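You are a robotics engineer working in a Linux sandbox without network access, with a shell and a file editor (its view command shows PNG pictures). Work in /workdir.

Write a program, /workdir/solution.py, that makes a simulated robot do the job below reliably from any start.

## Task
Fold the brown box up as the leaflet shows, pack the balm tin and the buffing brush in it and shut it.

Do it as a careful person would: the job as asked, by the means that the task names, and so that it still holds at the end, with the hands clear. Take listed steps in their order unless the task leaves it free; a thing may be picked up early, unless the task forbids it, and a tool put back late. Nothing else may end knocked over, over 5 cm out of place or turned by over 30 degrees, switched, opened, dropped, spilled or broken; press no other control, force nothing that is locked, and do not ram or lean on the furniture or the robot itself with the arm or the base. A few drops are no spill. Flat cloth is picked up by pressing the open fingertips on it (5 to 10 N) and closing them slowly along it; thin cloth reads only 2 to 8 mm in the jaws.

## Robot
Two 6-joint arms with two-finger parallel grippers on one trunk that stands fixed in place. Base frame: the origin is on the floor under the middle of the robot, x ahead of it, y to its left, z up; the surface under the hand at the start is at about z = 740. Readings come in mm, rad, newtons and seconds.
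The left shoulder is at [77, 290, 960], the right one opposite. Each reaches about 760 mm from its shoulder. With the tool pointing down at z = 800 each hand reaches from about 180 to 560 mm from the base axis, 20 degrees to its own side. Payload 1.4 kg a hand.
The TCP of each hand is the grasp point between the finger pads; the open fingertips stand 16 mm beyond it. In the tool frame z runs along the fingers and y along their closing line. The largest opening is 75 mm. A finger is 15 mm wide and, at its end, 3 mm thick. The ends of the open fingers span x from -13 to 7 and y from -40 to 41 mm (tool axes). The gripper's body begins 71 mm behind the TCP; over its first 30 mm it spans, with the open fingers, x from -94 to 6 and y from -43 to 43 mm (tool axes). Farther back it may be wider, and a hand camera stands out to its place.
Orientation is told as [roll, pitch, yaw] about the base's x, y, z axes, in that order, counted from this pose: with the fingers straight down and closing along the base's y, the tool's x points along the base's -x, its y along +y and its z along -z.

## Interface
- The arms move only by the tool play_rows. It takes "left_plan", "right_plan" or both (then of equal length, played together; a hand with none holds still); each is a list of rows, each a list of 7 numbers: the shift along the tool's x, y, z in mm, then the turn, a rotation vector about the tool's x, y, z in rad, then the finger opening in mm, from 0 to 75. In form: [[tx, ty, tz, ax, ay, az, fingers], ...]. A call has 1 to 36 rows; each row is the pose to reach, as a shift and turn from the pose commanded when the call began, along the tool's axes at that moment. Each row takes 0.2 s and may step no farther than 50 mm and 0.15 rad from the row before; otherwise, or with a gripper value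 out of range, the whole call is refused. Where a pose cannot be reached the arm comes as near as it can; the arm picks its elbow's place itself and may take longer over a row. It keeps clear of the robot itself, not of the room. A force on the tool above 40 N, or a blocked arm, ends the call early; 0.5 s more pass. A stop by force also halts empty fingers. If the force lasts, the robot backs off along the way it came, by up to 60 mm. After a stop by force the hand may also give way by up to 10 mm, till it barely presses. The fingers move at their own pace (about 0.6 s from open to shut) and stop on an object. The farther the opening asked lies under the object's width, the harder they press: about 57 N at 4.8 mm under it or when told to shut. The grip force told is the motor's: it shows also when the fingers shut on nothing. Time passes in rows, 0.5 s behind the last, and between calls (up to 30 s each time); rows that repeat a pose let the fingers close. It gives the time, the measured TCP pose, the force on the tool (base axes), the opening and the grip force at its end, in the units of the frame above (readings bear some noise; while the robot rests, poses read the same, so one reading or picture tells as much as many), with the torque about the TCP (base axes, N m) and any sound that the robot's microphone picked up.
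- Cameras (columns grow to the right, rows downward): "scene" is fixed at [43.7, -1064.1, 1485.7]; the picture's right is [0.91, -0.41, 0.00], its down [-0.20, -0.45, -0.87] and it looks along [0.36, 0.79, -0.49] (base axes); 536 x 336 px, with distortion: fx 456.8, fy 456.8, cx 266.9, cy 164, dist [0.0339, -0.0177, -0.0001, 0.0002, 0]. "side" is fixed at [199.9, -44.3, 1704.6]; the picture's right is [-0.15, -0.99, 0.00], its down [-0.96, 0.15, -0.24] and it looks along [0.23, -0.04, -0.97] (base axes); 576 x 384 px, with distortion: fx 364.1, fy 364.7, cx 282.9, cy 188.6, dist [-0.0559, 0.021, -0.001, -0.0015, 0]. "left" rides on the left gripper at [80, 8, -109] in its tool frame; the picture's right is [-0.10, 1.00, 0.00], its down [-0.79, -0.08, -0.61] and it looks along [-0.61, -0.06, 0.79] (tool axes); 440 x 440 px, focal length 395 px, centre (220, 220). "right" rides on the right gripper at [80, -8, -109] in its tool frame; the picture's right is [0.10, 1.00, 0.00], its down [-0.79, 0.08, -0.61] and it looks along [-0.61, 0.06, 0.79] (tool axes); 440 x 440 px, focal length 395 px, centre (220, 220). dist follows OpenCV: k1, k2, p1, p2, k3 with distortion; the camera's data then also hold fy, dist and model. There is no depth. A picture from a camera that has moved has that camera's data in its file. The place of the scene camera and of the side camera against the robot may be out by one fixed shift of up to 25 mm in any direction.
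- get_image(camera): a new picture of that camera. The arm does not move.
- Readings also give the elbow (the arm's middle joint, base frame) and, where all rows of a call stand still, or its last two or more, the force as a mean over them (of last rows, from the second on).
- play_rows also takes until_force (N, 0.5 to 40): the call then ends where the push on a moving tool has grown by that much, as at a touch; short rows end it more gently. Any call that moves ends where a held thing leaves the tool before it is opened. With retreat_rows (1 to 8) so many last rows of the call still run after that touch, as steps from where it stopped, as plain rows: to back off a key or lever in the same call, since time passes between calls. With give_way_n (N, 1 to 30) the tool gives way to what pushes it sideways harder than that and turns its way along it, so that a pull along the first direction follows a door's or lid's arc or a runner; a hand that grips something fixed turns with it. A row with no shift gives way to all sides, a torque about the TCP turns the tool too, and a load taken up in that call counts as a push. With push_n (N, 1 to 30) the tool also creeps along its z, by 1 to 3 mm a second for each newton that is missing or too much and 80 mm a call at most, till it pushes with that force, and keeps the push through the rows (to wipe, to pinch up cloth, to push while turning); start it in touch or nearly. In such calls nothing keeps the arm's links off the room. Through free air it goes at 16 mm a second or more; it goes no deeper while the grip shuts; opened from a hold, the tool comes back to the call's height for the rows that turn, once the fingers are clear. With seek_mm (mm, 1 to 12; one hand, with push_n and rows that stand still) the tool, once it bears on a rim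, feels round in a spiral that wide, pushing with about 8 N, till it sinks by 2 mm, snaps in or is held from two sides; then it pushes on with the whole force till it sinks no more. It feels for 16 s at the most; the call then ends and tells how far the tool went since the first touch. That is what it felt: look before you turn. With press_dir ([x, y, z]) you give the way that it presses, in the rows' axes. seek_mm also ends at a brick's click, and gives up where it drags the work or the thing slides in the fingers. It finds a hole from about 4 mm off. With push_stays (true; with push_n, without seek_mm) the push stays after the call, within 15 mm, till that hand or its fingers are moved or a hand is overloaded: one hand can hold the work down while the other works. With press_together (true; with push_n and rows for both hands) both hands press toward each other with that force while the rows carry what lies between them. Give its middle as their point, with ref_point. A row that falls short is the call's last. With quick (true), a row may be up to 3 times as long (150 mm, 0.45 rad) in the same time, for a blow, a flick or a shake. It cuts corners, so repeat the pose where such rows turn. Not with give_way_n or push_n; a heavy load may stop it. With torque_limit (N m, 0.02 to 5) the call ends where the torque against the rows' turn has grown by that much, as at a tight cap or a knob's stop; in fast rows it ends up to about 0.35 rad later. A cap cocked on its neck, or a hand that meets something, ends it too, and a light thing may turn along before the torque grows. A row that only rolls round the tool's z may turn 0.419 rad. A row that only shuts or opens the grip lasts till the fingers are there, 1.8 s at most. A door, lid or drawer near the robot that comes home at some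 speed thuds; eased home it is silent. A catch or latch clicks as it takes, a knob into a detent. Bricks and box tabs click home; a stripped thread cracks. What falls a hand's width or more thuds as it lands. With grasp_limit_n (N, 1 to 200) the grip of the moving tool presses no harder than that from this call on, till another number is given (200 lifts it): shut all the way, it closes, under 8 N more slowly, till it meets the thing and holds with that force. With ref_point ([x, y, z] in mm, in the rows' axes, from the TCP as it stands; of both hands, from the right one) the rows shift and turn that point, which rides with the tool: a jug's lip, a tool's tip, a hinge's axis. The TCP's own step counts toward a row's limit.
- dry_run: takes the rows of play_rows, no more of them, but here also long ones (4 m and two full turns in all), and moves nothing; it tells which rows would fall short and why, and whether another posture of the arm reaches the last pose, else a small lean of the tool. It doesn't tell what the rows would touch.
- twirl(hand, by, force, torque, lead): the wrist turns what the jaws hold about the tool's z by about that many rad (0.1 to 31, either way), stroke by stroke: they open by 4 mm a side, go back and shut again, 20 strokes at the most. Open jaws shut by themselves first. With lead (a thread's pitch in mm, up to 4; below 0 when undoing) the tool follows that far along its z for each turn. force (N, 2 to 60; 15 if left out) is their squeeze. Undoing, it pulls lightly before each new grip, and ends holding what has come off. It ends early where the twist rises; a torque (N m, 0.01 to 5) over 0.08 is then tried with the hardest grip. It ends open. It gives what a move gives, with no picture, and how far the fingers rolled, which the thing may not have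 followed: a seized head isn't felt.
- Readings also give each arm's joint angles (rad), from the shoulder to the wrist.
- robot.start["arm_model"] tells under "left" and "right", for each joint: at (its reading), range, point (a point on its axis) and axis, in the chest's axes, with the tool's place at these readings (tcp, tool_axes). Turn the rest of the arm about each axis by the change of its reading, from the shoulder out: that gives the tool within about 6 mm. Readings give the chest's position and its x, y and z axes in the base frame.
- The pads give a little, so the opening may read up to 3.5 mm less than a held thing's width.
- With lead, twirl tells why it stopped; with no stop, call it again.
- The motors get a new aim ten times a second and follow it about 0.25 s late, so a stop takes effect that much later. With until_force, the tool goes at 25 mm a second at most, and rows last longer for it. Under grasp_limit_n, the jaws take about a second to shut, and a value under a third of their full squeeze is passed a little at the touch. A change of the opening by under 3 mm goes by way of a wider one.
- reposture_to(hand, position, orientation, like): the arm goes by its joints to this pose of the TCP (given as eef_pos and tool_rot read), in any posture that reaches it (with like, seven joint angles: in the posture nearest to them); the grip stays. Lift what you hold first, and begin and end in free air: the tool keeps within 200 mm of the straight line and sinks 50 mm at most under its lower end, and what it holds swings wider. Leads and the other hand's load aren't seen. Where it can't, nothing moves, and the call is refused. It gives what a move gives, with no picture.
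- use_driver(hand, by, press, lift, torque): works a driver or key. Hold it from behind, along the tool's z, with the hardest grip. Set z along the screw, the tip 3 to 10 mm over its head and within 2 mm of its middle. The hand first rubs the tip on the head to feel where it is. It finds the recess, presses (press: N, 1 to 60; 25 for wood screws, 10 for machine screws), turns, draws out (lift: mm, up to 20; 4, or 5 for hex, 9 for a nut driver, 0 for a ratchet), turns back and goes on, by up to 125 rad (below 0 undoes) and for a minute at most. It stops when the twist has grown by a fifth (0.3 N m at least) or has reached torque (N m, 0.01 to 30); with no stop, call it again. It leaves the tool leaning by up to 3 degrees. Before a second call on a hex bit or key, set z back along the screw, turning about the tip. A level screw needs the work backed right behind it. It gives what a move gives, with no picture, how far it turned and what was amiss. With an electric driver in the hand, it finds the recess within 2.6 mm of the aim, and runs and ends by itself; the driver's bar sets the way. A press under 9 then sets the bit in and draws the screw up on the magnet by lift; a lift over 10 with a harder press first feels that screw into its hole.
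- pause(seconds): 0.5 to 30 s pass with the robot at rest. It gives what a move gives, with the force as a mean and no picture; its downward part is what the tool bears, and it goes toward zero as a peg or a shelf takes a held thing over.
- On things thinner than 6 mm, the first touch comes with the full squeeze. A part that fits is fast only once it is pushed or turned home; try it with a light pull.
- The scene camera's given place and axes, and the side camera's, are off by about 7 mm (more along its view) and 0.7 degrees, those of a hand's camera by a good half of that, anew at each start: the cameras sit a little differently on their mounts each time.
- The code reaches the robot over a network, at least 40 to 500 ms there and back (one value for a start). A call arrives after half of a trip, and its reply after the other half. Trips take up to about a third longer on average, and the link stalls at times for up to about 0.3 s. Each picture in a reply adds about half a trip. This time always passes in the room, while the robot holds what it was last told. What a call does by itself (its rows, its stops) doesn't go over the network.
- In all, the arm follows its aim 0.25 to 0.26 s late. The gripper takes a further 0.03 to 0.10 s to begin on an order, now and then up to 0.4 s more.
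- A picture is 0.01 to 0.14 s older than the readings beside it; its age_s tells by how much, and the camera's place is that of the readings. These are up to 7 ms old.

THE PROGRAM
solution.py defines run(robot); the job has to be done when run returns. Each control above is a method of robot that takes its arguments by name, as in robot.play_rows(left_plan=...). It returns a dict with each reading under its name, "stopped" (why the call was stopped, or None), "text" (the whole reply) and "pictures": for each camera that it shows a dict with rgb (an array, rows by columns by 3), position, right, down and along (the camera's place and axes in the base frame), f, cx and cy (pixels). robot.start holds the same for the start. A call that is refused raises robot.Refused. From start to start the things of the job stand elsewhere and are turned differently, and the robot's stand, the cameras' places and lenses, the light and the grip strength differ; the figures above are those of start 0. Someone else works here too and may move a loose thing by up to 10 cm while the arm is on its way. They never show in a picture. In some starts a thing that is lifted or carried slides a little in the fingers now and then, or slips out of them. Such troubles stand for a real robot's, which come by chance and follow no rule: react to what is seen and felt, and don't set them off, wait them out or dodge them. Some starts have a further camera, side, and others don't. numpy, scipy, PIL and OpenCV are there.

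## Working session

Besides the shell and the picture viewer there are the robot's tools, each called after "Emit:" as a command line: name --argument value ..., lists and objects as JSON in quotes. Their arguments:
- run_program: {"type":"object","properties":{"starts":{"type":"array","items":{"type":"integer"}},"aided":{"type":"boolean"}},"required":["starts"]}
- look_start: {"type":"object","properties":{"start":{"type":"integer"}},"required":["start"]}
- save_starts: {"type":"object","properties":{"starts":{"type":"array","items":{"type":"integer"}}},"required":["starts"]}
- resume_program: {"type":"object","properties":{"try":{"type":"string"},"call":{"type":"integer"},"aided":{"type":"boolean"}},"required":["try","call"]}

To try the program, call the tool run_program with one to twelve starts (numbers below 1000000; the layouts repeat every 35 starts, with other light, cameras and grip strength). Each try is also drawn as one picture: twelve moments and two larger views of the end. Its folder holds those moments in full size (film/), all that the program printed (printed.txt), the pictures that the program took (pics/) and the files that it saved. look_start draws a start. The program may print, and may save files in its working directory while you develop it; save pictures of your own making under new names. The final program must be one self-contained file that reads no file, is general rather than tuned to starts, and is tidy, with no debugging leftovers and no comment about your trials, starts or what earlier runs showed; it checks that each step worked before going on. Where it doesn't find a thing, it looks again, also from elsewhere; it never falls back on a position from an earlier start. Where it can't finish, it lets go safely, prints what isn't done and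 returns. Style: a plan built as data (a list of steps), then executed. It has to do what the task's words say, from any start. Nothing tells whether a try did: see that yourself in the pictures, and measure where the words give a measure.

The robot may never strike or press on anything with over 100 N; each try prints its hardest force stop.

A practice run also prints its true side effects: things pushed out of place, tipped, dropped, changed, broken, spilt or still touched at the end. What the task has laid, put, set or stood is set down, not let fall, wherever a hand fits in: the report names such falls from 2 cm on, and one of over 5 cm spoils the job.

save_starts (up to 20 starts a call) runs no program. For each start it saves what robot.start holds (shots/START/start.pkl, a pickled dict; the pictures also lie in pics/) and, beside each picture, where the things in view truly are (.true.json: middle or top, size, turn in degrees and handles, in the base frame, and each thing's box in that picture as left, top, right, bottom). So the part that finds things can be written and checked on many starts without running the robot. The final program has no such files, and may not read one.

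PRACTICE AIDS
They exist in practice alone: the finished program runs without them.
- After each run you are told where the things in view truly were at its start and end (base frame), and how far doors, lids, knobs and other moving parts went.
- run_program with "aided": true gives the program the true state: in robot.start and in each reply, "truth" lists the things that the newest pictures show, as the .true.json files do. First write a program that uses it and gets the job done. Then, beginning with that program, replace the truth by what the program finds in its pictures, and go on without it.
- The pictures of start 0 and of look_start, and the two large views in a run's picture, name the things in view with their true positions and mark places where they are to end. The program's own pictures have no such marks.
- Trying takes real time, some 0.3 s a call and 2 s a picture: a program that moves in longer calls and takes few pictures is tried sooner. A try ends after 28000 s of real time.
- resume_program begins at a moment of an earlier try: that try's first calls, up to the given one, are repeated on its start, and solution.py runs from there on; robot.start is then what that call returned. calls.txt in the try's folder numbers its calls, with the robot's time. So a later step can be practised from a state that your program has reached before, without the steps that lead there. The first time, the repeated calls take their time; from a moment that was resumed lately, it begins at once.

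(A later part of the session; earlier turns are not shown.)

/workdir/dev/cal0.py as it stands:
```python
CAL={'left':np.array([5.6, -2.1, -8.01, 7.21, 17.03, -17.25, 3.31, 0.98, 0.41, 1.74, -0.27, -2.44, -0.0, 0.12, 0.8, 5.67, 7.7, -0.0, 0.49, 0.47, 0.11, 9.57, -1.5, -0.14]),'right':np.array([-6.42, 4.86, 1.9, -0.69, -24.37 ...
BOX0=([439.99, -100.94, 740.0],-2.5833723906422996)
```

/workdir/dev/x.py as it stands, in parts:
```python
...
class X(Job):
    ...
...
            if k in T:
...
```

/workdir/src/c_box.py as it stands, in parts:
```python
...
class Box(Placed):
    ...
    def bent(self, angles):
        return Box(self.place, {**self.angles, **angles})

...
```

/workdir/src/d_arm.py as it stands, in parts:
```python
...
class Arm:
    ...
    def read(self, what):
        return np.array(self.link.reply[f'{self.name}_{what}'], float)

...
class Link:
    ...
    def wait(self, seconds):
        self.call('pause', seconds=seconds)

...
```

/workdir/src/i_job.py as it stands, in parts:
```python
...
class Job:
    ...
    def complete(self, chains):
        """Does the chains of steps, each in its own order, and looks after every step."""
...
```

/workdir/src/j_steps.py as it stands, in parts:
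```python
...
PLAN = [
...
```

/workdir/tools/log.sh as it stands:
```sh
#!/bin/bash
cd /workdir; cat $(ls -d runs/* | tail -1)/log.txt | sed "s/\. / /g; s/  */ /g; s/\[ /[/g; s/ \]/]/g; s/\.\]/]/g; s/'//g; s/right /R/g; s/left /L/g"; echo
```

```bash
    def done(self, job):
        return job.box.bend('front wall') > 78 and job.box.bend('inner wall') > 155

    def teams(self, job):
        latched = job.box.bent(self.LATCHED)
        shapes = [job.box, job.box.bent({'front wall': 88, 'wall top': 60, 'inner wall': 40})]
        teams = []
        for hand, side in itertools.product(SIDE, (1, -1)):
            moves = []
            for pitch, flip in itertools.product(PITCHES[:5], FLIPS):
                ways = roll_over_ways(job.box, pitch, flip, 22 * side)
                keys = [ways[0].moved(35 * UP), *ways[:13:3], ways[-1], ways[-1].moved(55 * UP, 75.)]
                moves.append(Move(ways, keys, abs(pitch) * .008, [ways[0].tip, (0, -70)]))
            pressing = [Move(way, [way], tilt * .002 + .2 * (1 - abs(way.axes[1, 0])), [way.tip])
                        for way, tilt in pressing_ways([(-48 * side, -67)], 48, (15, 28, 40))]
            teams.append(Team(hand, moves, [
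                (holding_moves(job, other_hand(hand), BASE_SPOTS, shapes), slice(0, -1)),
                (clear_moves(other_hand(hand), pressing, latched.cloud(['front wall'])), slice(-2, -1))]))
        return teams

    def run(self, job, arm, ways, holding, pressing):
        helper = job.other(arm)
        job.travel(arm, ways[0].moved(35 * UP).on(job.box))
        job.hold_down(helper, holding)
        job.glance(arm)
        job.follow(arm, [ways[0].moved(6 * UP)], step=10)
        arm.settle()
        job.follow(arm, [way for way in ways for _ in range(2)], step=6)
        job.box = job.box.bent(self.LATCHED)
        arm.grip(0, 4, grasp_limit_n=10)
        pressing = pressing.moved(EY * (job.box.to_own(arm.now().tip)[1] + 1 - pressing.tip[1]))
        clicks = job.link.clicks
        helper.rise(60)
        job.travel(helper, pressing.moved(30 * UP).on(job.box))
        helper.land(pressing.on(job.box), 22)
        for force in (27, 32):
            if job.link.clicks == clicks:
                helper.grip(0, 8, **helper.downward(force))
        helper.rise(50)
        arm.grip(30 if job.link.clicks > clicks else 75, grasp_limit_n=200)
        arm.rise(60)


class PressFlap(Step):
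    """Creases the flap so hard that it points into the box as the lid comes down."""

    title, watched = 'press the flap\'s crease', ('flap',)

    def done(self, job):
        return job.box.bend('flap') >= 97

    def moves(self, job, hand):
        moves = []
        for pitch, flip, tilt in itertools.product(PITCHES, FLIPS, (22, 35)):
            ways = flap_pressing_ways(job.box, pitch, flip, tilt)
            moves.append(Move(ways, [ways[0].moved(35 * UP), ways[0], ways[-1]], abs(pitch) * .005, [(0, 240)]))
        return (clear_moves(hand, moves, job.cloud(without=['flap'])),
                [(holding_moves(job, other_hand(hand), BASE_SPOTS + ((0, 130),), [job.box]), slice(None))])

    def run(self, job, arm, ways, holding):
        job.travel(arm, ways[0].moved(35 * UP).on(job.box))
        job.hold_down(job.other(arm), holding)
        job.glance(arm)
        job.follow(arm, [ways[0].moved(8 * UP)], step=10)
        arm.settle()
        job.follow(arm, ways, step=5)
        job.link.wait(SETTING_TIME)
        job.follow(arm, [way.moved() for way in ways[-2::-1]] + [ways[0].moved(35 * UP)], step=8)
        arm.settle()
        job.other(arm).rise(60)
        job.box = job.box.bent({'flap': rest_after(172)})


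class RaiseLid(Step):
    """Creases the back wall by lifting the lid at a wing; a finger then fits under the lid."""

    title, watched = 'raise the lid and the back wall', ('back wall', 'lid')
    TOP = 70.

    def done(self, job):
        return job.box.bend('back wall') >= 22

    def shapes(self, box):
        return [box.bent({'back wall': angle, 'lid': box.bend('lid')})
                for angle in np.linspace(box.bend('back wall'), self.TOP, 13)]

    def moves(self, job, hand):
        shapes, moves = self.shapes(job.box), []
        for name, pitch, flip in itertools.product(('right wing', 'left wing'), PITCHES, FLIPS):
            grip = Grip(name, pitch, flip)
            if clear_moves(hand, [Move(grip, grip.open_ways(job.box))], job.cloud(without=[name])):
                keys = grip.open_ways(job.box)[::2] + [grip.way(box) for box in shapes[4::4]]
                moves.append(Move(grip, keys + [grip.way(shapes[7], gap=30., off=40)], 0., [(80, 200), (-80, 200)]))
        return moves, [(holding_moves(job, other_hand(hand), BASE_SPOTS, shapes[::6]), slice(None))]

    def run(self, job, arm, grip, holding):
        job.travel(arm, grip.open_ways(job.box)[0].on(job.box))
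        job.hold_down(job.other(arm), holding)
        job.glance(arm)
        job.close_in(arm, grip)
        shapes = self.shapes(job.box)
        job.follow(arm, [grip.way(box) for box in shapes], step=12)
        job.link.wait(SETTING_TIME)
        rest = [box for box in shapes if box.bend('back wall') >= rest_after(self.TOP) - 4]
        job.follow(arm, [grip.way(box) for box in rest[::-1]], step=12)
        job.box = rest[0]
        job.let_go(arm, grip)
        job.other(arm).rise(60)


class Pack(Step):
    CARRY_HEIGHT = 62.

    def __init__(self, name):
        self.name, self.title = name, f'pack the {name}'

    def done(self, job):
        return job.items[self.name].packed

    @staticmethod
    def grasps(item):
        """Ways to hold the item, in its own axes."""
        for tilt, flip in itertools.product((0, 15, -15, 30, -30, 42, -42), FLIPS):
            axes = across_box(tilt, flip)
            if not item.round or flip == 1:
                yield Way(vec(0, 0, 13) + 10 * axes[:, 2], axes, item.size[1] + 22), tilt

    @staticmethod
    def picks(job, hand, item, grasp):
        """The score and the turn of the best way to pick the item up with this grasp."""
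        turns = np.radians(np.arange(0, 360, 15) if item.round else [0])
        places = item.place + np.outer(turns, UP)
        scores = Moves(hand, [Move(None, [grasp.moved(Pack.CARRY_HEIGHT * UP), grasp])]).rate(
            job.room(without=item), places)[0][:, 0]
        card = cKDTree(job.box.to_world(job.cloud()))
        centres, radii = grasp.balls(hand)
        scores = np.minimum(scores, (card.query(on_places(places, centres))[0] - radii).min(1) / 12)
        return scores.max(), turns[np.argmax(scores)]

    @staticmethod
    def spots(job, item):
        """Places for the item in the box, with the room that it has there."""
        if item.round:
            places = grid([-40, 0, 40], [-22, 3, 28], np.radians(np.arange(0, 360, 30))).reshape(-1, 3)
        else:
            places = np.array([(x, y, np.radians(yaw + half)) for half in (0, 180)
                               for x, y, yaw in ((46, 3, 90), (-46, 3, 90), (0, 35, 0))])
        cloud = job.cloud()
        others = cKDTree(cloud[cloud[:, 2] > 3 * CARD, :2])
        rooms = others.query(on_places(places, np.vstack([item.outline(), item.outline() / 2]))[..., :2])[0].min(1)
        return [(place, room) for place, room in zip(places, rooms) if room > max(6, min(rooms.max() - 5, 11))]

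    def moves(self, job, hand):
        item, moves = job.items[self.name], []
        spots = self.spots(job, item)
        for grasp, tilt in self.grasps(item):
            score = self.picks(job, hand, item, grasp)[0]
            for place, room in spots if score > 0 else ():
                down = grasp.on(item.at(place)).moved((CARD - TABLE) * UP, item.size[1] + 12)
                moves.append(Move((grasp, place, down), [down.moved(self.CARRY_HEIGHT * UP), down],
                                  abs(tilt) * .006 + max(22 - room, 0) * .01, limit=score))
        return clear_moves(hand, moves, job.cloud(), 3.),

    def run(self, job, arm, how):
        item, (grasp, place, down) = job.items[self.name], how
        item.place = item.place + UP * self.picks(job, arm.name, item, grasp)[1]
        job.travel(arm, grasp.moved(self.CARRY_HEIGHT * UP).on(item))
        job.glance_at(arm, item)
        arm.follow([grasp.moved(32 * UP).on(item)], step=15)
        arm.settle()
        arm.follow([grasp.on(item)], step=8)
        arm.grip(0)
        if abs(arm.gap - item.size[1]) > 6:
            raise Trouble(f'the fingers missed the {item.name}')
        load = (item.cloud() - grasp.tip) @ grasp.axes + TIP
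        arm.follow([grasp.moved(self.CARRY_HEIGHT * UP, 0.).on(item)], step=15, carrying=True)
        item.place = None
        job.travel(arm, down.moved(self.CARRY_HEIGHT * UP, 0.).on(job.box), load, carrying=True)
        job.follow(arm, [down.moved(48 * UP, 0.)], step=8, carrying=True)
        arm.settle()
        job.follow(arm, [down.moved(8 * UP, 0.), down.moved(-UP, 0., -3 * UP)], step=6, carrying=True)
        arm.grip(down.gap)
        arm.rise(self.CARRY_HEIGHT)
        item.place = vec(*job.box.to_world(place * vec(1, 1, 0))[:2], job.box.place[2] + place[2])
        item.packed = True


class Shut(Step):
    title, watched = 'shut the lid', ('back wall', 'lid')
    SHUT = {'back wall': 90, 'lid': 90, 'flap': 95}
    HELD_FOR = 9    # waypoints of the lid's way, after which the other hand must be gone
    picky = .3

    def done(self, job):
        return job.box.bend('back wall') + job.box.bend('lid') > 174

    def teams(self, job):
        teams = []
        for hand, (name, side) in itertools.product(SIDE, (('right side', 1), ('left side', -1))):
            moves = []
            for pitch, flip, tilt in itertools.product(PITCHES, FLIPS, (35, 48)):
                ways = shutting_ways(job.box, pitch, flip, 40 * side, tilt)
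                keys = [ways[0].moved(50 * UP), ways[1], ways[3], ways[6], ways[self.HELD_FOR - 1], ways[-1]]
                moves.append(Move(ways, keys, abs(pitch) * .004, [(80, 180), (-80, 180)]))
            grips = [Grip(name, -side * pitch, flip, 40 * side) for pitch in (25, 38) for flip in FLIPS]
            holding = [Move(grip, grip.open_ways(job.box)[::-2]) for grip in grips]
            lid_down = job.box.bent({'back wall': 90, 'lid': 62}).cloud([name, 'front wall'])
            teams.append(Team(hand, clear_moves(hand, moves, job.cloud(without=['back wall'])),
                              [(clear_moves(other_hand(hand), holding, lid_down), slice(0, -1))]))
        return teams

    def run(self, job, arm, ways, grip):
        helper = job.other(arm)
        job.travel(arm, ways[0].moved(50 * UP).on(job.box))
        job.busy.add(arm.name)
        job.approach(helper, grip.open_ways(job.box)[0])
        job.close_in(helper, grip)
        job.follow(helper, [grip.way(job.box).moved(force=-12 * UP)] * 2)
        job.follow(arm, ways[:1], step=12)
        arm.settle()
        for k in range(1, self.HELD_FOR):
            job.follow(arm, ways[k:k + 1], step=8)
            job.note(f'w{k}', arm, *NL)
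        helper.grip(24)
        off = grip.way(job.box, gap=24., off=30)
        job.follow(helper, [off, off.back(45)], step=10)
        helper.settle()
        job.note('off', arm, *NL)
        for k in range(self.HELD_FOR, len(ways)):
            job.follow(arm, ways[k:k + 1], step=5)
            job.note(f'w{k}', arm, *NL)
        arm.grip(0, 8, **arm.downward(16))
        job.link.wait(SETTING_TIME)
        job.note('pressed', arm, *NL)
        arm.rise(50)
        job.box = job.box.bent(self.SHUT)


# The leaflet's order. Each stage holds chains of steps; the chains of one stage may be done in any order.
PLAN = [
    ('the sides are folded up', [[Lift(name), Fold(name, 150, 80)] for name in ('right side', 'left side')]),
    ('the ears are folded in',
     [[FoldEar(f'{side} front ear', 148, 72)] for side in ('right', 'left')]
     + [[FoldEar(f'{side} back ear', 160, 84)] for side in ('right', 'left')]),
    ('the front wall is rolled over', [[Lift('inner wall'), RollOver()]]),
    ('the lid\'s wings are folded up', [[Lift(name), Fold(name, 150, 82)] for name in ('right wing', 'left wing')]),
    ('the lid\'s flap is folded up', [[Lift('flap'), Fold('flap', 140, 72), PressFlap(), RaiseLid()]]),
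    ('the brush and the tin are packed', [[Pack('brush'), Pack('tin')]]),
    ('the lid is shut', [[Shut()]])]


EOF
sed -i 's/^import copy/import collections\nimport copy/' src/a_math.py
cat > tools/mk.sh <<'EOF'
#!/bin/bash
cd /workdir; cat src/*.py dev/cal0.py dev/x.py dev/$1.py > solution.py; python3 -c "import ast;ast.parse(open('solution.py').read())"
EOF
cat > dev/x.py <<'EOF'
import pickle, builtins, traceback, time
np.set_printoptions(precision=2,suppress=True,linewidth=200)
_LOG=[]
def print(*a): _LOG.append(' '.join(str(x) for x in a))
TN={n:'brown box '+{'flap':'lid flap','right wing':'right lid wing','left wing':'left lid wing'}.get(n,n) for n in PANELS if n!='base' and 'tab' not in n}
ORDER=['right side','left side','right front ear','left front ear','right back ear','left back ear','front wall','wall top','inner wall','back wall','lid','right wing','left wing','flap']
NL=('back wall','lid','right wing','left wing','flap','right back ear','left back ear')
NF=('front wall','inner wall','right side','left side','right front ear','left front ear')
ITEMS={'tin':'balm tin','brush':'buffing brush'}
def manual_room(xe,yl,xl):
    x,y=CELLS[...,0],CELLS[...,1]; top=(x>xe)&(y<yl)&(x<xe+600)
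    return Room(top,top&(y<yl-790),(x>xl)&(y<yl))
def show(box): return f'{box.place[:2].round(0)} {round(np.degrees(wrap(box.place[2])))} '+' '.join(str(round(box.angles[n]))+(' |' if i in(1,5,8,10) else '') for i,n in enumerate(ORDER))
class X(Job):
    def __init__(s,robot):
        super().__init__(robot)
        for h in SIDE: s.arms[h].cal=CAL[h]
        s.bench=manual_room(304,176,730); s.cams=('side','scene'); s.t0=time.process_time()
    def truth(s): return {t['name']:t for t in s.link.reply.get('truth',[])}
    def true_box(s,full=True):
        T=s.truth()
        if full:
            for c in s.cams:
                T.update({t['name']:t for t in s.link.robot.get_image(camera=c)['truth']})
                if all(n in T for n in list(TN.values())+['brown box']): break
        b=T.get('brown box'); old=s.box or Box((0,0,0)); new=old.bent({n:T[k]['now'] for n,k in TN.items() if k in T})
        return (new.at((*b['centre'][:2],np.radians(b['yaw']))) if b else new),T
    def look(s,watched=()):
        for a in s.arms.values():
            if s.box and a.name not in s.parked: s.park(a)
        s.box,T=s.true_box(); print(f'  look t{s.link.reply["time"]:.0f} c{time.process_time()-s.t0:.0f}',show(s.box),'tl',T.get('brown box',{}).get('tilt'),'ck',s.link.clicks)
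        for n,k in ITEMS.items():
            if k in T:
                it=s.items[n]; it.place=vec(*T[k]['centre'][:2],np.radians(T[k]['yaw'])); o=s.box.to_own(it.origin); it.packed=bool(abs(o[0])<80 and abs(o[1])<60)
                if it.packed: print('   in',n,o[:2].round(0),T[k]['centre'][2],T[k]['tilt'])
    def glance(s,arm):
        b,T=s.true_box(False); s.set_box(s.box.at(b.place+UP*(s.box.place[2]+wrap(b.place[2]-s.box.place[2])-b.place[2])))
    def glance_at(s,arm,item): pass
    def note(s,l,arm=None,*names):
        b,T=s.true_box(False); o=f'{l} t{s.link.reply["time"]:.0f}'
        if arm: o+=f' tip {b.to_own(arm.now().tip).round(0)} F {(arm.force@b.axes).round(0)} g {arm.gap}'
        if 'brown box' in T: o+=f' box {s.box.to_own(b.origin)[:2].round(0)} {np.degrees(wrap(b.place[2]-s.box.place[2])):.0f} tl {T["brown box"]["tilt"]}'
        print(o,[round(T[TN[k]]['now']) if TN[k] in T else None for n in names for k in creases(n,0)],s.link.clicks)
def _traced(cls):
    old=cls.run
    def run(self,job,arm,*a):
        print(self.title,arm.name,'score',np.round([_C[0].score,_C[0].value],2) if _C else '','call',job.link.calls); return old(self,job,arm,*a)
    cls.run=run
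_C=[]
for _c in (Lift,Fold,RollOver,PressFlap,RaiseLid,Pack,Shut): _traced(_c)
_bc=best_choices
def best_choices(teams,room,places,tries=2):
    r=_bc(teams,room,places,tries)
    if tries==8: _C[:]=[r[0]] if not _C or _C[0].value<r[0].value or getattr(_C[0],'t',0)!=len(_LOG) else _C; _C[0].t=len(_LOG)
    return r
_fl=Routes.first_leg
def _first_leg(s,goal):
    h,m,p=_fl(s,goal); print('slide',h,m.how.name,'to',p[-1,:2].round(0),round(np.degrees(wrap(p[-1,2]))),'goal',s.places[goal,:2].round(0),round(np.degrees(wrap(s.places[goal,2]))),'cost',round(s.costs[goal]),'of',len(s.places)); return h,m,p
Routes.first_leg=_first_leg
class Counting:
    def __init__(s,robot): s.robot=robot; s.start=robot.start; s.Refused=robot.Refused; s.n=0
    def __getattr__(s,k):
        def f(**a): r=getattr(s.robot,k)(**a); s.n+=1; return r
        return f
Link.calls=property(lambda s:s.robot.n)
def run(robot):
    j=X(Counting(robot)); j.store=[]
    try: main(j,j.arms['left'],j.arms['right'])
    except Exception as e: print(repr(e),[(f.name,f.lineno) for f in traceback.extract_tb(e.__traceback__)],[l for l in j.link.reply['text'].split('\n') if 'short' in l]); builtins.print('ERR')
    open('log.txt','w').write('\n'.join(_LOG)); pickle.dump(j.store,open('store.pkl','wb'))
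EOF
cat > dev/e47.py <<'EOF'
def main(j,L,R):
    j.look()
    for title,chains in PLAN: j.complete(chains)
    j.link.wait(20); j.look()
EOF
cat > dev/sim.py <<'EOF'
"""kinematic dry run of the plan: perfect arms, the box does what the steps expect"""
import sys,pickle
exec(open('/workdir/solution.py').read())
import builtins
LAY=pickle.load(open('/workdir/dev/layouts.pkl','rb'))
class Fake:
    class Refused(Exception): pass
    def __init__(s,n):
        s.start=pickle.load(open(f'/workdir/shots/{n}/start.pkl','rb')); s.r=dict(s.start); s.r['stopped']=None; s.r['text']=''; s.n=0; s.job=None
    def pause(s,seconds): s.n+=1; s.r['time']+=seconds; return s.r
    def play_rows(s,**k):
        s.n+=1
        for h in SIDE:
            if h+'_plan' in k:
                P=np.array(k[h+'_plan']); p=np.array(s.r[h+'_eef_pos']); R=Rotation.from_euler('xyz',s.r[h+'_tool_rot']).as_matrix()@HAND_DOWN
                pp=p+P[:,:3]@R.T; RR=R@turn(P[:,3:6]); q=solve(h,pp,RR)
                if joint_room(q).min()<-.02: print('   ROW OUT OF RANGE',h,joint_room(q).min().round(2))
                s.r[h+'_eef_pos']=pp[-1]; s.r[h+'_tool_rot']=Rotation.from_matrix(RR[-1]@HAND_DOWN.T).as_euler('xyz'); g=P[-1,6]; old=s.r[h+'_finger_gap']
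                s.r[h+'_finger_gap']=g if g>0 else 67 if k.get('grasp_limit_n')==13 else old-22 if old in(75,58) and s.packing else 2.; s.r['time']+=.2*len(P)+.6
        return s.r
class S(X):
    def look(s,watched=()):
        if 'inner wall' in watched and len(watched)==3: s.box=s.box.bent(RollOver.LATCHED)
        print(f'  look t{s.link.reply["time"]:.0f} c{time.process_time()-s.t0:.0f}',show(s.box))
    def glance(s,arm): s.link.robot.packing=False
    def glance_at(s,arm,item): s.link.robot.packing=True
    def note(s,*a): pass
def sim(n,stages=range(9),angles=None):
    f=Fake(n); f.packing=False; j=S(f); xe,yl,c,yaw,tin,br,by=LAY[n]
    for h in SIDE: j.arms[h].cal=CAL_MEAN*0
    j.bench=manual_room(xe,yl,xe+400); j.box=Box((*c[:2],np.radians(yaw)),angles); j.items['tin'].place=vec(*tin[:2],0); j.items['brush'].place=vec(*br[:2],np.radians(by))
    _LOG.clear(); ok='ok'
    try:
        for k,(title,chains) in enumerate(PLAN):
            if k in stages: j.complete(chains)
    except Trouble as e: ok=str(e)
    return j,ok
if __name__=='__main__':
    for n in map(int,[a for a in sys.argv[1:] if a!='-v']):
        j,ok=sim(n)
        if '-v' in sys.argv: builtins.print('\n'.join(_LOG))
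        builtins.print(n,ok,'slides',sum(l.startswith('slide') for l in _LOG),'troubles',[l for l in _LOG if l.startswith('While') or 'ROW' in l][:3],'calls',j.link.robot.n,'cpu',round(time.process_time()-j.t0),flush=True)
EOF
tools/mk.sh e47; timeout 550 python3 dev/sim.py 0 -v 2>&1 | tail -70
```

```text
slide right right side to [ 440. -151.] 172 goal [ 440. -201.] 112 cost 1551 of 989
  look t56 c3 [ 440. -151.] 172 90 22 | 0 0 0 0 | 0 0 0 | 0 0 | 0 0 0
slide right right side to [ 440. -201.] 92 goal [ 440. -201.] 92 cost 750 of 1018
  look t74 c4 [ 440. -201.] 92 90 22 | 0 0 0 0 | 0 0 0 | 0 0 | 0 0 0
fold the left side right score [1.   0.93] call 35
  look t99 c4 [ 440. -201.] 92 90 90 | 0 0 0 0 | 0 0 0 | 0 0 | 0 0 0
slide right left side to [ 440. -226.] 12 goal [ 440. -226.] 12 cost 734 of 1052
  look t110 c11 [ 440. -226.] 12 90 90 | 0 0 0 0 | 0 0 0 | 0 0 | 0 0 0
fold the right front ear right score [1. 1.] call 51
  look t150 c14 [ 440. -226.] 12 90 90 | 88 0 0 0 | 0 0 0 | 0 0 | 0 0 0
fold the left front ear right score [1. 1.] call 67
  look t192 c16 [ 440. -226.] 12 90 90 | 88 88 0 0 | 0 0 0 | 0 0 | 0 0 0
fold the right back ear right score [1.   0.92] call 83
  look t234 c17 [ 440. -226.] 12 90 90 | 88 88 96 0 | 0 0 0 | 0 0 | 0 0 0
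fold the left back ear right score [1.   0.92] call 99
  look t275 c18 [ 440. -226.] 12 90 90 | 88 88 96 96 | 0 0 0 | 0 0 | 0 0 0
lift the inner wall off the table right score [1.   0.96] call 115
  look t297 c18 [ 440. -226.] 12 90 90 | 88 88 96 96 | 0 11 11 | 0 0 | 0 0 0
slide right left side to [ 415. -251.] -38 goal [ 415. -251.] -38 cost 702 of 1076
  look t311 c21 [ 415. -251.] -38 90 90 | 88 88 96 96 | 0 11 11 | 0 0 | 0 0 0
roll the front wall over till its tabs click right score [0.56 0.3 ] call 131
  look t359 c21 [ 415. -251.] -38 90 90 | 88 88 96 96 | 89 81 98 | 0 0 | 0 0 0
lift the left wing off the table right score [1.  0.9] call 151
  look t384 c22 [ 415. -251.] -38 90 90 | 88 88 96 96 | 89 81 98 | 0 0 | 0 22 0
fold the left wing right score [1.  0.7] call 160
  look t410 c22 [ 415. -251.] -38 90 90 | 88 88 96 96 | 89 81 98 | 0 0 | 0 90 0
lift the right wing off the table right score [0.7  0.46] call 169
  look t427 c22 [ 415. -251.] -38 90 90 | 88 88 96 96 | 89 81 98 | 0 0 | 22 90 0
slide right left side to [ 515. -276.] 22 goal [ 590. -326.] 92 cost 1687 of 2005
  look t441 c24 [ 515. -276.] 22 90 90 | 88 88 96 96 | 89 81 98 | 0 0 | 22 90 0
slide right left side to [ 590. -326.] 92 goal [ 590. -326.] 92 cost 912 of 2005
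  look t458 c26 [ 590. -326.] 92 90 90 | 88 88 96 96 | 89 81 98 | 0 0 | 22 90 0
fold the right wing right score [1.   0.93] call 192
  look t484 c27 [ 590. -326.] 92 90 90 | 88 88 96 96 | 89 81 98 | 0 0 | 90 90 0
slide right left side to [ 540. -351.] 32 goal [ 540. -351.] 32 cost 837 of 2068
  look t497 c29 [ 540. -351.] 32 90 90 | 88 88 96 96 | 89 81 98 | 0 0 | 90 90 0
lift the flap off the table right score [1. 1.] call 208
  look t516 c29 [ 540. -351.] 32 90 90 | 88 88 96 96 | 89 81 98 | 0 0 | 90 90 22
fold the flap right score [1.   0.93] call 217
  look t540 c30 [ 540. -351.] 32 90 90 | 88 88 96 96 | 89 81 98 | 0 0 | 90 90 83
press the flap's crease left score [1. 1.] call 227
  look t576 c30 [ 540. -351.] 32 90 90 | 88 88 96 96 | 89 81 98 | 0 0 | 90 90 103
slide right left side to [ 440. -151.] -168 goal [ 440. -151.] -168 cost 1200 of 2492
  look t603 c34 [ 440. -151.] -168 90 90 | 88 88 96 96 | 89 81 98 | 0 0 | 90 90 103
raise the lid and the back wall right score [1.   0.92] call 246
  look t643 c34 [ 440. -151.] -168 90 90 | 88 88 96 96 | 89 81 98 | 41 0 | 90 90 103
While about to pack the brush: there is no place on the table from which to pack the brush.
  look t646 c37 [ 440. -151.] -168 90 90 | 88 88 96 96 | 89 81 98 | 41 0 | 90 90 103
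While about to pack the brush: there is no place on the table from which to pack the brush.
While letting go, a place is out of the left arm's reach.
  look t647 c39 [ 440. -151.] -168 90 90 | 88 88 96 96 | 89 81 98 | 41 0 | 90 90 103
While about to pack the brush: there is no place on the table from which to pack the brush.
While letting go, a place is out of the left arm's reach.
  look t649 c41 [ 440. -151.] -168 90 90 | 88 88 96 96 | 89 81 98 | 41 0 | 90 90 103
While about to pack the brush: there is no place on the table from which to pack the brush.
While letting go, a place is out of the left arm's reach.
  look t650 c44 [ 440. -151.] -168 90 90 | 88 88 96 96 | 89 81 98 | 41 0 | 90 90 103
While about to pack the brush: there is no place on the table from which to pack the brush.
While letting go, a place is out of the left arm's reach.
  look t651 c46 [ 440. -151.] -168 90 90 | 88 88 96 96 | 89 81 98 | 41 0 | 90 90 103
While about to pack the brush: there is no place on the table from which to pack the brush.
While letting go, a place is out of the left arm's reach.
  look t652 c48 [ 440. -151.] -168 90 90 | 88 88 96 96 | 89 81 98 | 41 0 | 90 90 103
While about to pack the brush: there is no place on the table from which to pack the brush.
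While letting go, a place is out of the left arm's reach.
  look t653 c51 [ 440. -151.] -168 90 90 | 88 88 96 96 | 89 81 98 | 41 0 | 90 90 103
While about to pack the brush: there is no place on the table from which to pack the brush.
While letting go, a place is out of the left arm's reach.
  look t655 c53 [ 440. -151.] -168 90 90 | 88 88 96 96 | 89 81 98 | 41 0 | 90 90 103
0 it did not manage to pack the brush slides 8 troubles ['While about to pack the brush: there is no place on the table from which to pack the brush.', 'While about to pack the brush: there is no place on the table from which to pack the brush.', "While letting go, a place is out of the left arm's reach."] calls 269 cpu 54
```

```bash
cd /workdir; cat > dev/e47.py <<'EOF'
def main(j,L,R):
    j.look()
    for title,chains in PLAN:
        if 'packed' not in title: j.complete(chains)
    j.link.wait(20); j.look()
EOF
python3 - <<'EOF'
s=open('/workdir/src/j_steps.py').read()
s=s.replace("""        job.box = job.box.bent(self.SHUT)
""","""        job.box = job.box.bent(self.SHUT)
        if getattr(job, 'once', 0): job.look(); raise SystemError('once')
""")
open('/workdir/src/j_steps.py','w').write(s)
EOF
sed -i 's/    j.look()\n    for/XX/; 2s/.*/    j.look(); j.once=1/' dev/e47.py; tools/mk.sh e47
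```

```text
(no output)
```

Emit:
run_program --starts '[0]' --aided true

```text
start 0: the program ran to its end; ended at 194 s after 91 calls; force stops 8, the hardest at 42 N; side effects: none; picture: runs/057_start0/film.png
truly, at the start (base frame, mm): brown box middle [440.0, -101.0, 741.0], turned -148.0 degrees; balm tin middle [366.0, 123.0, 752.0], turned 37.0 degrees; brown box inside top [441.0, -103.0, 743.0], turned -148.0 degrees; buffing brush middle [637.0, 54.0, 754.0], turned 19.0 degrees; brown box right side middle [344.0, -161.0, 741.0], turned to 0.0 degrees (shut 90.0, open 0.0); brown box right front ear middle [294.0, -81.0, 741.0], turned to -0.0 degrees (shut 90.0, open 0.0); brown box inner wall middle [364.0, 19.0, 741.0], turned to 0.0 degrees (shut 90.0, open 0.0); brown box wall top middle [377.0, -1.0, 741.0], turned to -0.0 degrees (shut 90.0, open 0.0); brown box right back ear middle [394.0, -240.0, 741.0], turned to 0.0 degrees (shut 90.0, open 0.0); brown box front wall middle [391.0, -22.0, 741.0], turned to -0.0 degrees (shut 90.0, open 0.0); brown box left front ear middle [485.0, 39.0, 741.0], turned to -0.0 degrees (shut 90.0, open 0.0); brown box back wall middle [490.0, -180.0, 741.0], turned to -0.0 degrees (shut 90.0, open 0.0); brown box right lid wing middle [450.0, -312.0, 741.0], turned to 0.0 degrees (shut 90.0, open 0.0); brown box lid middle [536.0, -255.0, 741.0], turned to 0.0 degrees (shut 90.0, open 0.0); brown box left side middle [536.0, -41.0, 741.0], turned to 0.0 degrees (shut 90.0, open 0.0); brown box left back ear middle [585.0, -120.0, 741.0], turned to 0.0 degrees (shut 90.0, open 0.0)
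truly, at the end (base frame, mm): brown box middle [445.0, -92.0, 741.0], turned -148.0 degrees; balm tin middle [366.0, 123.0, 752.0], turned 37.0 degrees; brown box inside top [446.0, -93.0, 743.0], turned -148.0 degrees; buffing brush middle [637.0, 54.0, 754.0], turned 19.0 degrees; buckle tab middle [380.0, -666.0, 755.0], turned -90.0 degrees; strap rest middle [380.0, -668.0, 746.0], turned -90.0 degrees; brown box right lid wing middle [455.0, -303.0, 742.0], turned to 0.0 degrees (shut 90.0, open 0.0); brown box right back ear middle [399.0, -230.0, 748.0], turned to -1.3 degrees (shut 90.0, open 0.0); brown box right side middle [350.0, -151.0, 749.0], turned to 19.0 degrees (shut 90.0, open 0.0); brown box lid flap middle [585.0, -316.0, 741.0], turned to -0.0 degrees (shut 90.0, open 0.0); brown box lid middle [541.0, -246.0, 741.0], turned to 0.0 degrees (shut 90.0, open 0.0); brown box back wall middle [494.0, -171.0, 741.0], turned to -0.0 degrees (shut 90.0, open 0.0)
truly, parts that move: brown box right side turns from 90 (shut) to 0 (open) degrees: 0 at the start, 0 to 45.7 on the way, 19 at the end; brown box right front ear turns from 90 (shut) to 0 (open) degrees: -0 at the start, -0 to -0 on the way, -0 at the end; brown box inner wall turns from 90 (shut) to 0 (open) degrees: 0 at the start, 0 to 0 on the way, -0 at the end; brown box wall top turns from 90 (shut) to 0 (open) degrees: -0 at the start, -0 to -0 on the way, -0 at the end; brown box right back ear turns from 90 (shut) to 0 (open) degrees: 0 at the start, -1.3 to 0.1 on the way, -1.3 at the end; brown box front wall turns from 90 (shut) to 0 (open) degrees: -0 at the start, -0 to 0.4 on the way, 0 at the end; brown box left front ear turns from 90 (shut) to 0 (open) degrees: -0 at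 the start, -0 to 0.2 on the way, 0.2 at the end; brown box back wall turns from 90 (shut) to 0 (open) degrees: -0 at the start, -0 to 0.2 on the way, -0 at the end
ERR
```

```bash
cd /workdir; tools/log.sh; tail -1 $(ls -d runs/* | tail -1)/calls.txt
```

```text
 look t0 c0 [440 -101] -148 0 0 | 0 0 0 0 | 0 0 0 | 0 0 | 0 0 0 tl 0 ck 0
lift the Rside off the table Lscore [1 0.76] call 3
 look t32 c0 [452 -90] -149 19 0 | 0 0 0 0 | 0 0 0 | 0 0 | 0 0 0 tl 0 ck 0
lift the Lside off the table Lscore [0.59 0.35] call 15
 look t64 c1 [444 -93] -148 19 22 | 0 0 0 0 | 0 0 0 | 0 0 | 0 0 0 tl 0 ck 0
slide RRside to [444 -168] 172 goal [444 -218] 112 cost 1576 of 1362
While about to fold the Rside: the Rarm stopped: stopped in row 6 (Rhand): the force on the tool passed its limit at 40 N (the readings are from after the stop); the commanded pose is now the measured one.
 look t81 c3 [445 -92] -148 19 22 | 0 0 -1 0 | 0 0 0 | 0 0 | 0 0 0 tl 0 ck 0
slide RRside to [420 -217] -138 goal [395 -217] -78 cost 1558 of 1356
While about to fold the Rside: the Rarm stopped: stopped in row 5 (Rhand): the force on the tool passed its limit at 40 N (the readings are from after the stop); the commanded pose is now the measured one.
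 look t97 c5 [445 -92] -148 19 22 | 0 0 -1 0 | 0 0 0 | 0 0 | 0 0 0 tl 0 ck 0
slide RRside to [420 -217] -138 goal [395 -217] -78 cost 1558 of 1356
While about to fold the Rside: the Rarm stopped: stopped in row 4 (Rhand): the force on the tool passed its limit at 40 N (the readings are from after the stop); the commanded pose is now the measured one.
 look t113 c7 [445 -92] -148 19 22 | 0 0 -1 0 | 0 0 0 | 0 0 | 0 0 0 tl 0 ck 0
slide RRside to [420 -217] -138 goal [395 -217] -78 cost 1558 of 1356
While about to fold the Rside: the Rarm stopped: stopped in row 5 (Rhand): the force on the tool passed its limit at 42 N (the readings are from after the stop); the commanded pose is now the measured one.
 look t129 c9 [445 -92] -148 19 22 | 0 0 -1 0 | 0 0 0 | 0 0 | 0 0 0 tl 0 ck 0
slide RRside to [420 -217] -138 goal [395 -217] -78 cost 1558 of 1356
While about to fold the Rside: the Rarm stopped: stopped in row 5 (Rhand): the force on the tool passed its limit at 40 N (the readings are from after the stop); the commanded pose is now the measured one.
 look t145 c11 [445 -92] -148 19 22 | 0 0 -1 0 | 0 0 0 | 0 0 | 0 0 0 tl 0 ck 0
slide RRside to [420 -217] -138 goal [395 -217] -78 cost 1558 of 1356
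While about to fold the Rside: the Rarm stopped: stopped in row 6 (Rhand): the force on the tool passed its limit at 40 N (the readings are from after the stop); the commanded pose is now the measured one.
 look t162 c14 [445 -92] -148 19 22 | 0 0 -1 0 | 0 0 0 | 0 0 | 0 0 0 tl 0 ck 0
slide RRside to [420 -217] -138 goal [395 -217] -78 cost 1558 of 1356
While about to fold the Rside: the Rarm stopped: stopped in row 5 (Rhand): the force on the tool passed its limit at 40 N (the readings are from after the stop); the commanded pose is now the measured one.
 look t178 c16 [445 -92] -148 19 22 | 0 0 -1 0 | 0 0 0 | 0 0 | 0 0 0 tl 0 ck 0
slide RRside to [420 -217] -138 goal [395 -217] -78 cost 1558 of 1356
While about to fold the Rside: the Rarm stopped: stopped in row 5 (Rhand): the force on the tool passed its limit at 40 N (the readings are from after the stop); the commanded pose is now the measured one.
 look t194 c18 [445 -92] -148 19 22 | 0 0 -1 0 | 0 0 0 | 0 0 | 0 0 0 tl 0 ck 0
Trouble(it did not manage to fold the Rside) [(run, 1628), (main, 1634), (complete, 1176)] []
91 194.2 s get_image
```

```bash
cd /workdir && ls && wc -l src/*.py dev/x.py dev/sim.py && cat tools/mk.sh tools/log.sh && ls runs | tail -5
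```

```text
dev
old
pics
runs
shots
solution.py
src
start0
tools
v
   94 src/a_math.py
  145 src/b_kin.py
  162 src/c_box.py
  166 src/d_arm.py
  164 src/e_moves.py
   57 src/f_room.py
  179 src/g_plan.py
  224 src/i_job.py
  367 src/j_steps.py
   70 dev/x.py
   42 dev/sim.py
 1670 total
#!/bin/bash
cd /workdir; cat src/*.py dev/cal0.py dev/x.py dev/$1.py > solution.py; python3 -c "import ast;ast.parse(open('solution.py').read())"
#!/bin/bash
cd /workdir; cat $(ls -d runs/* | tail -1)/log.txt | sed "s/\. / /g; s/  */ /g; s/\[ /[/g; s/ \]/]/g; s/\.\]/]/g; s/'//g; s/right /R/g; s/left /L/g"; echo
053_start0
054_start0
055_start0
056_start0
057_start0
```

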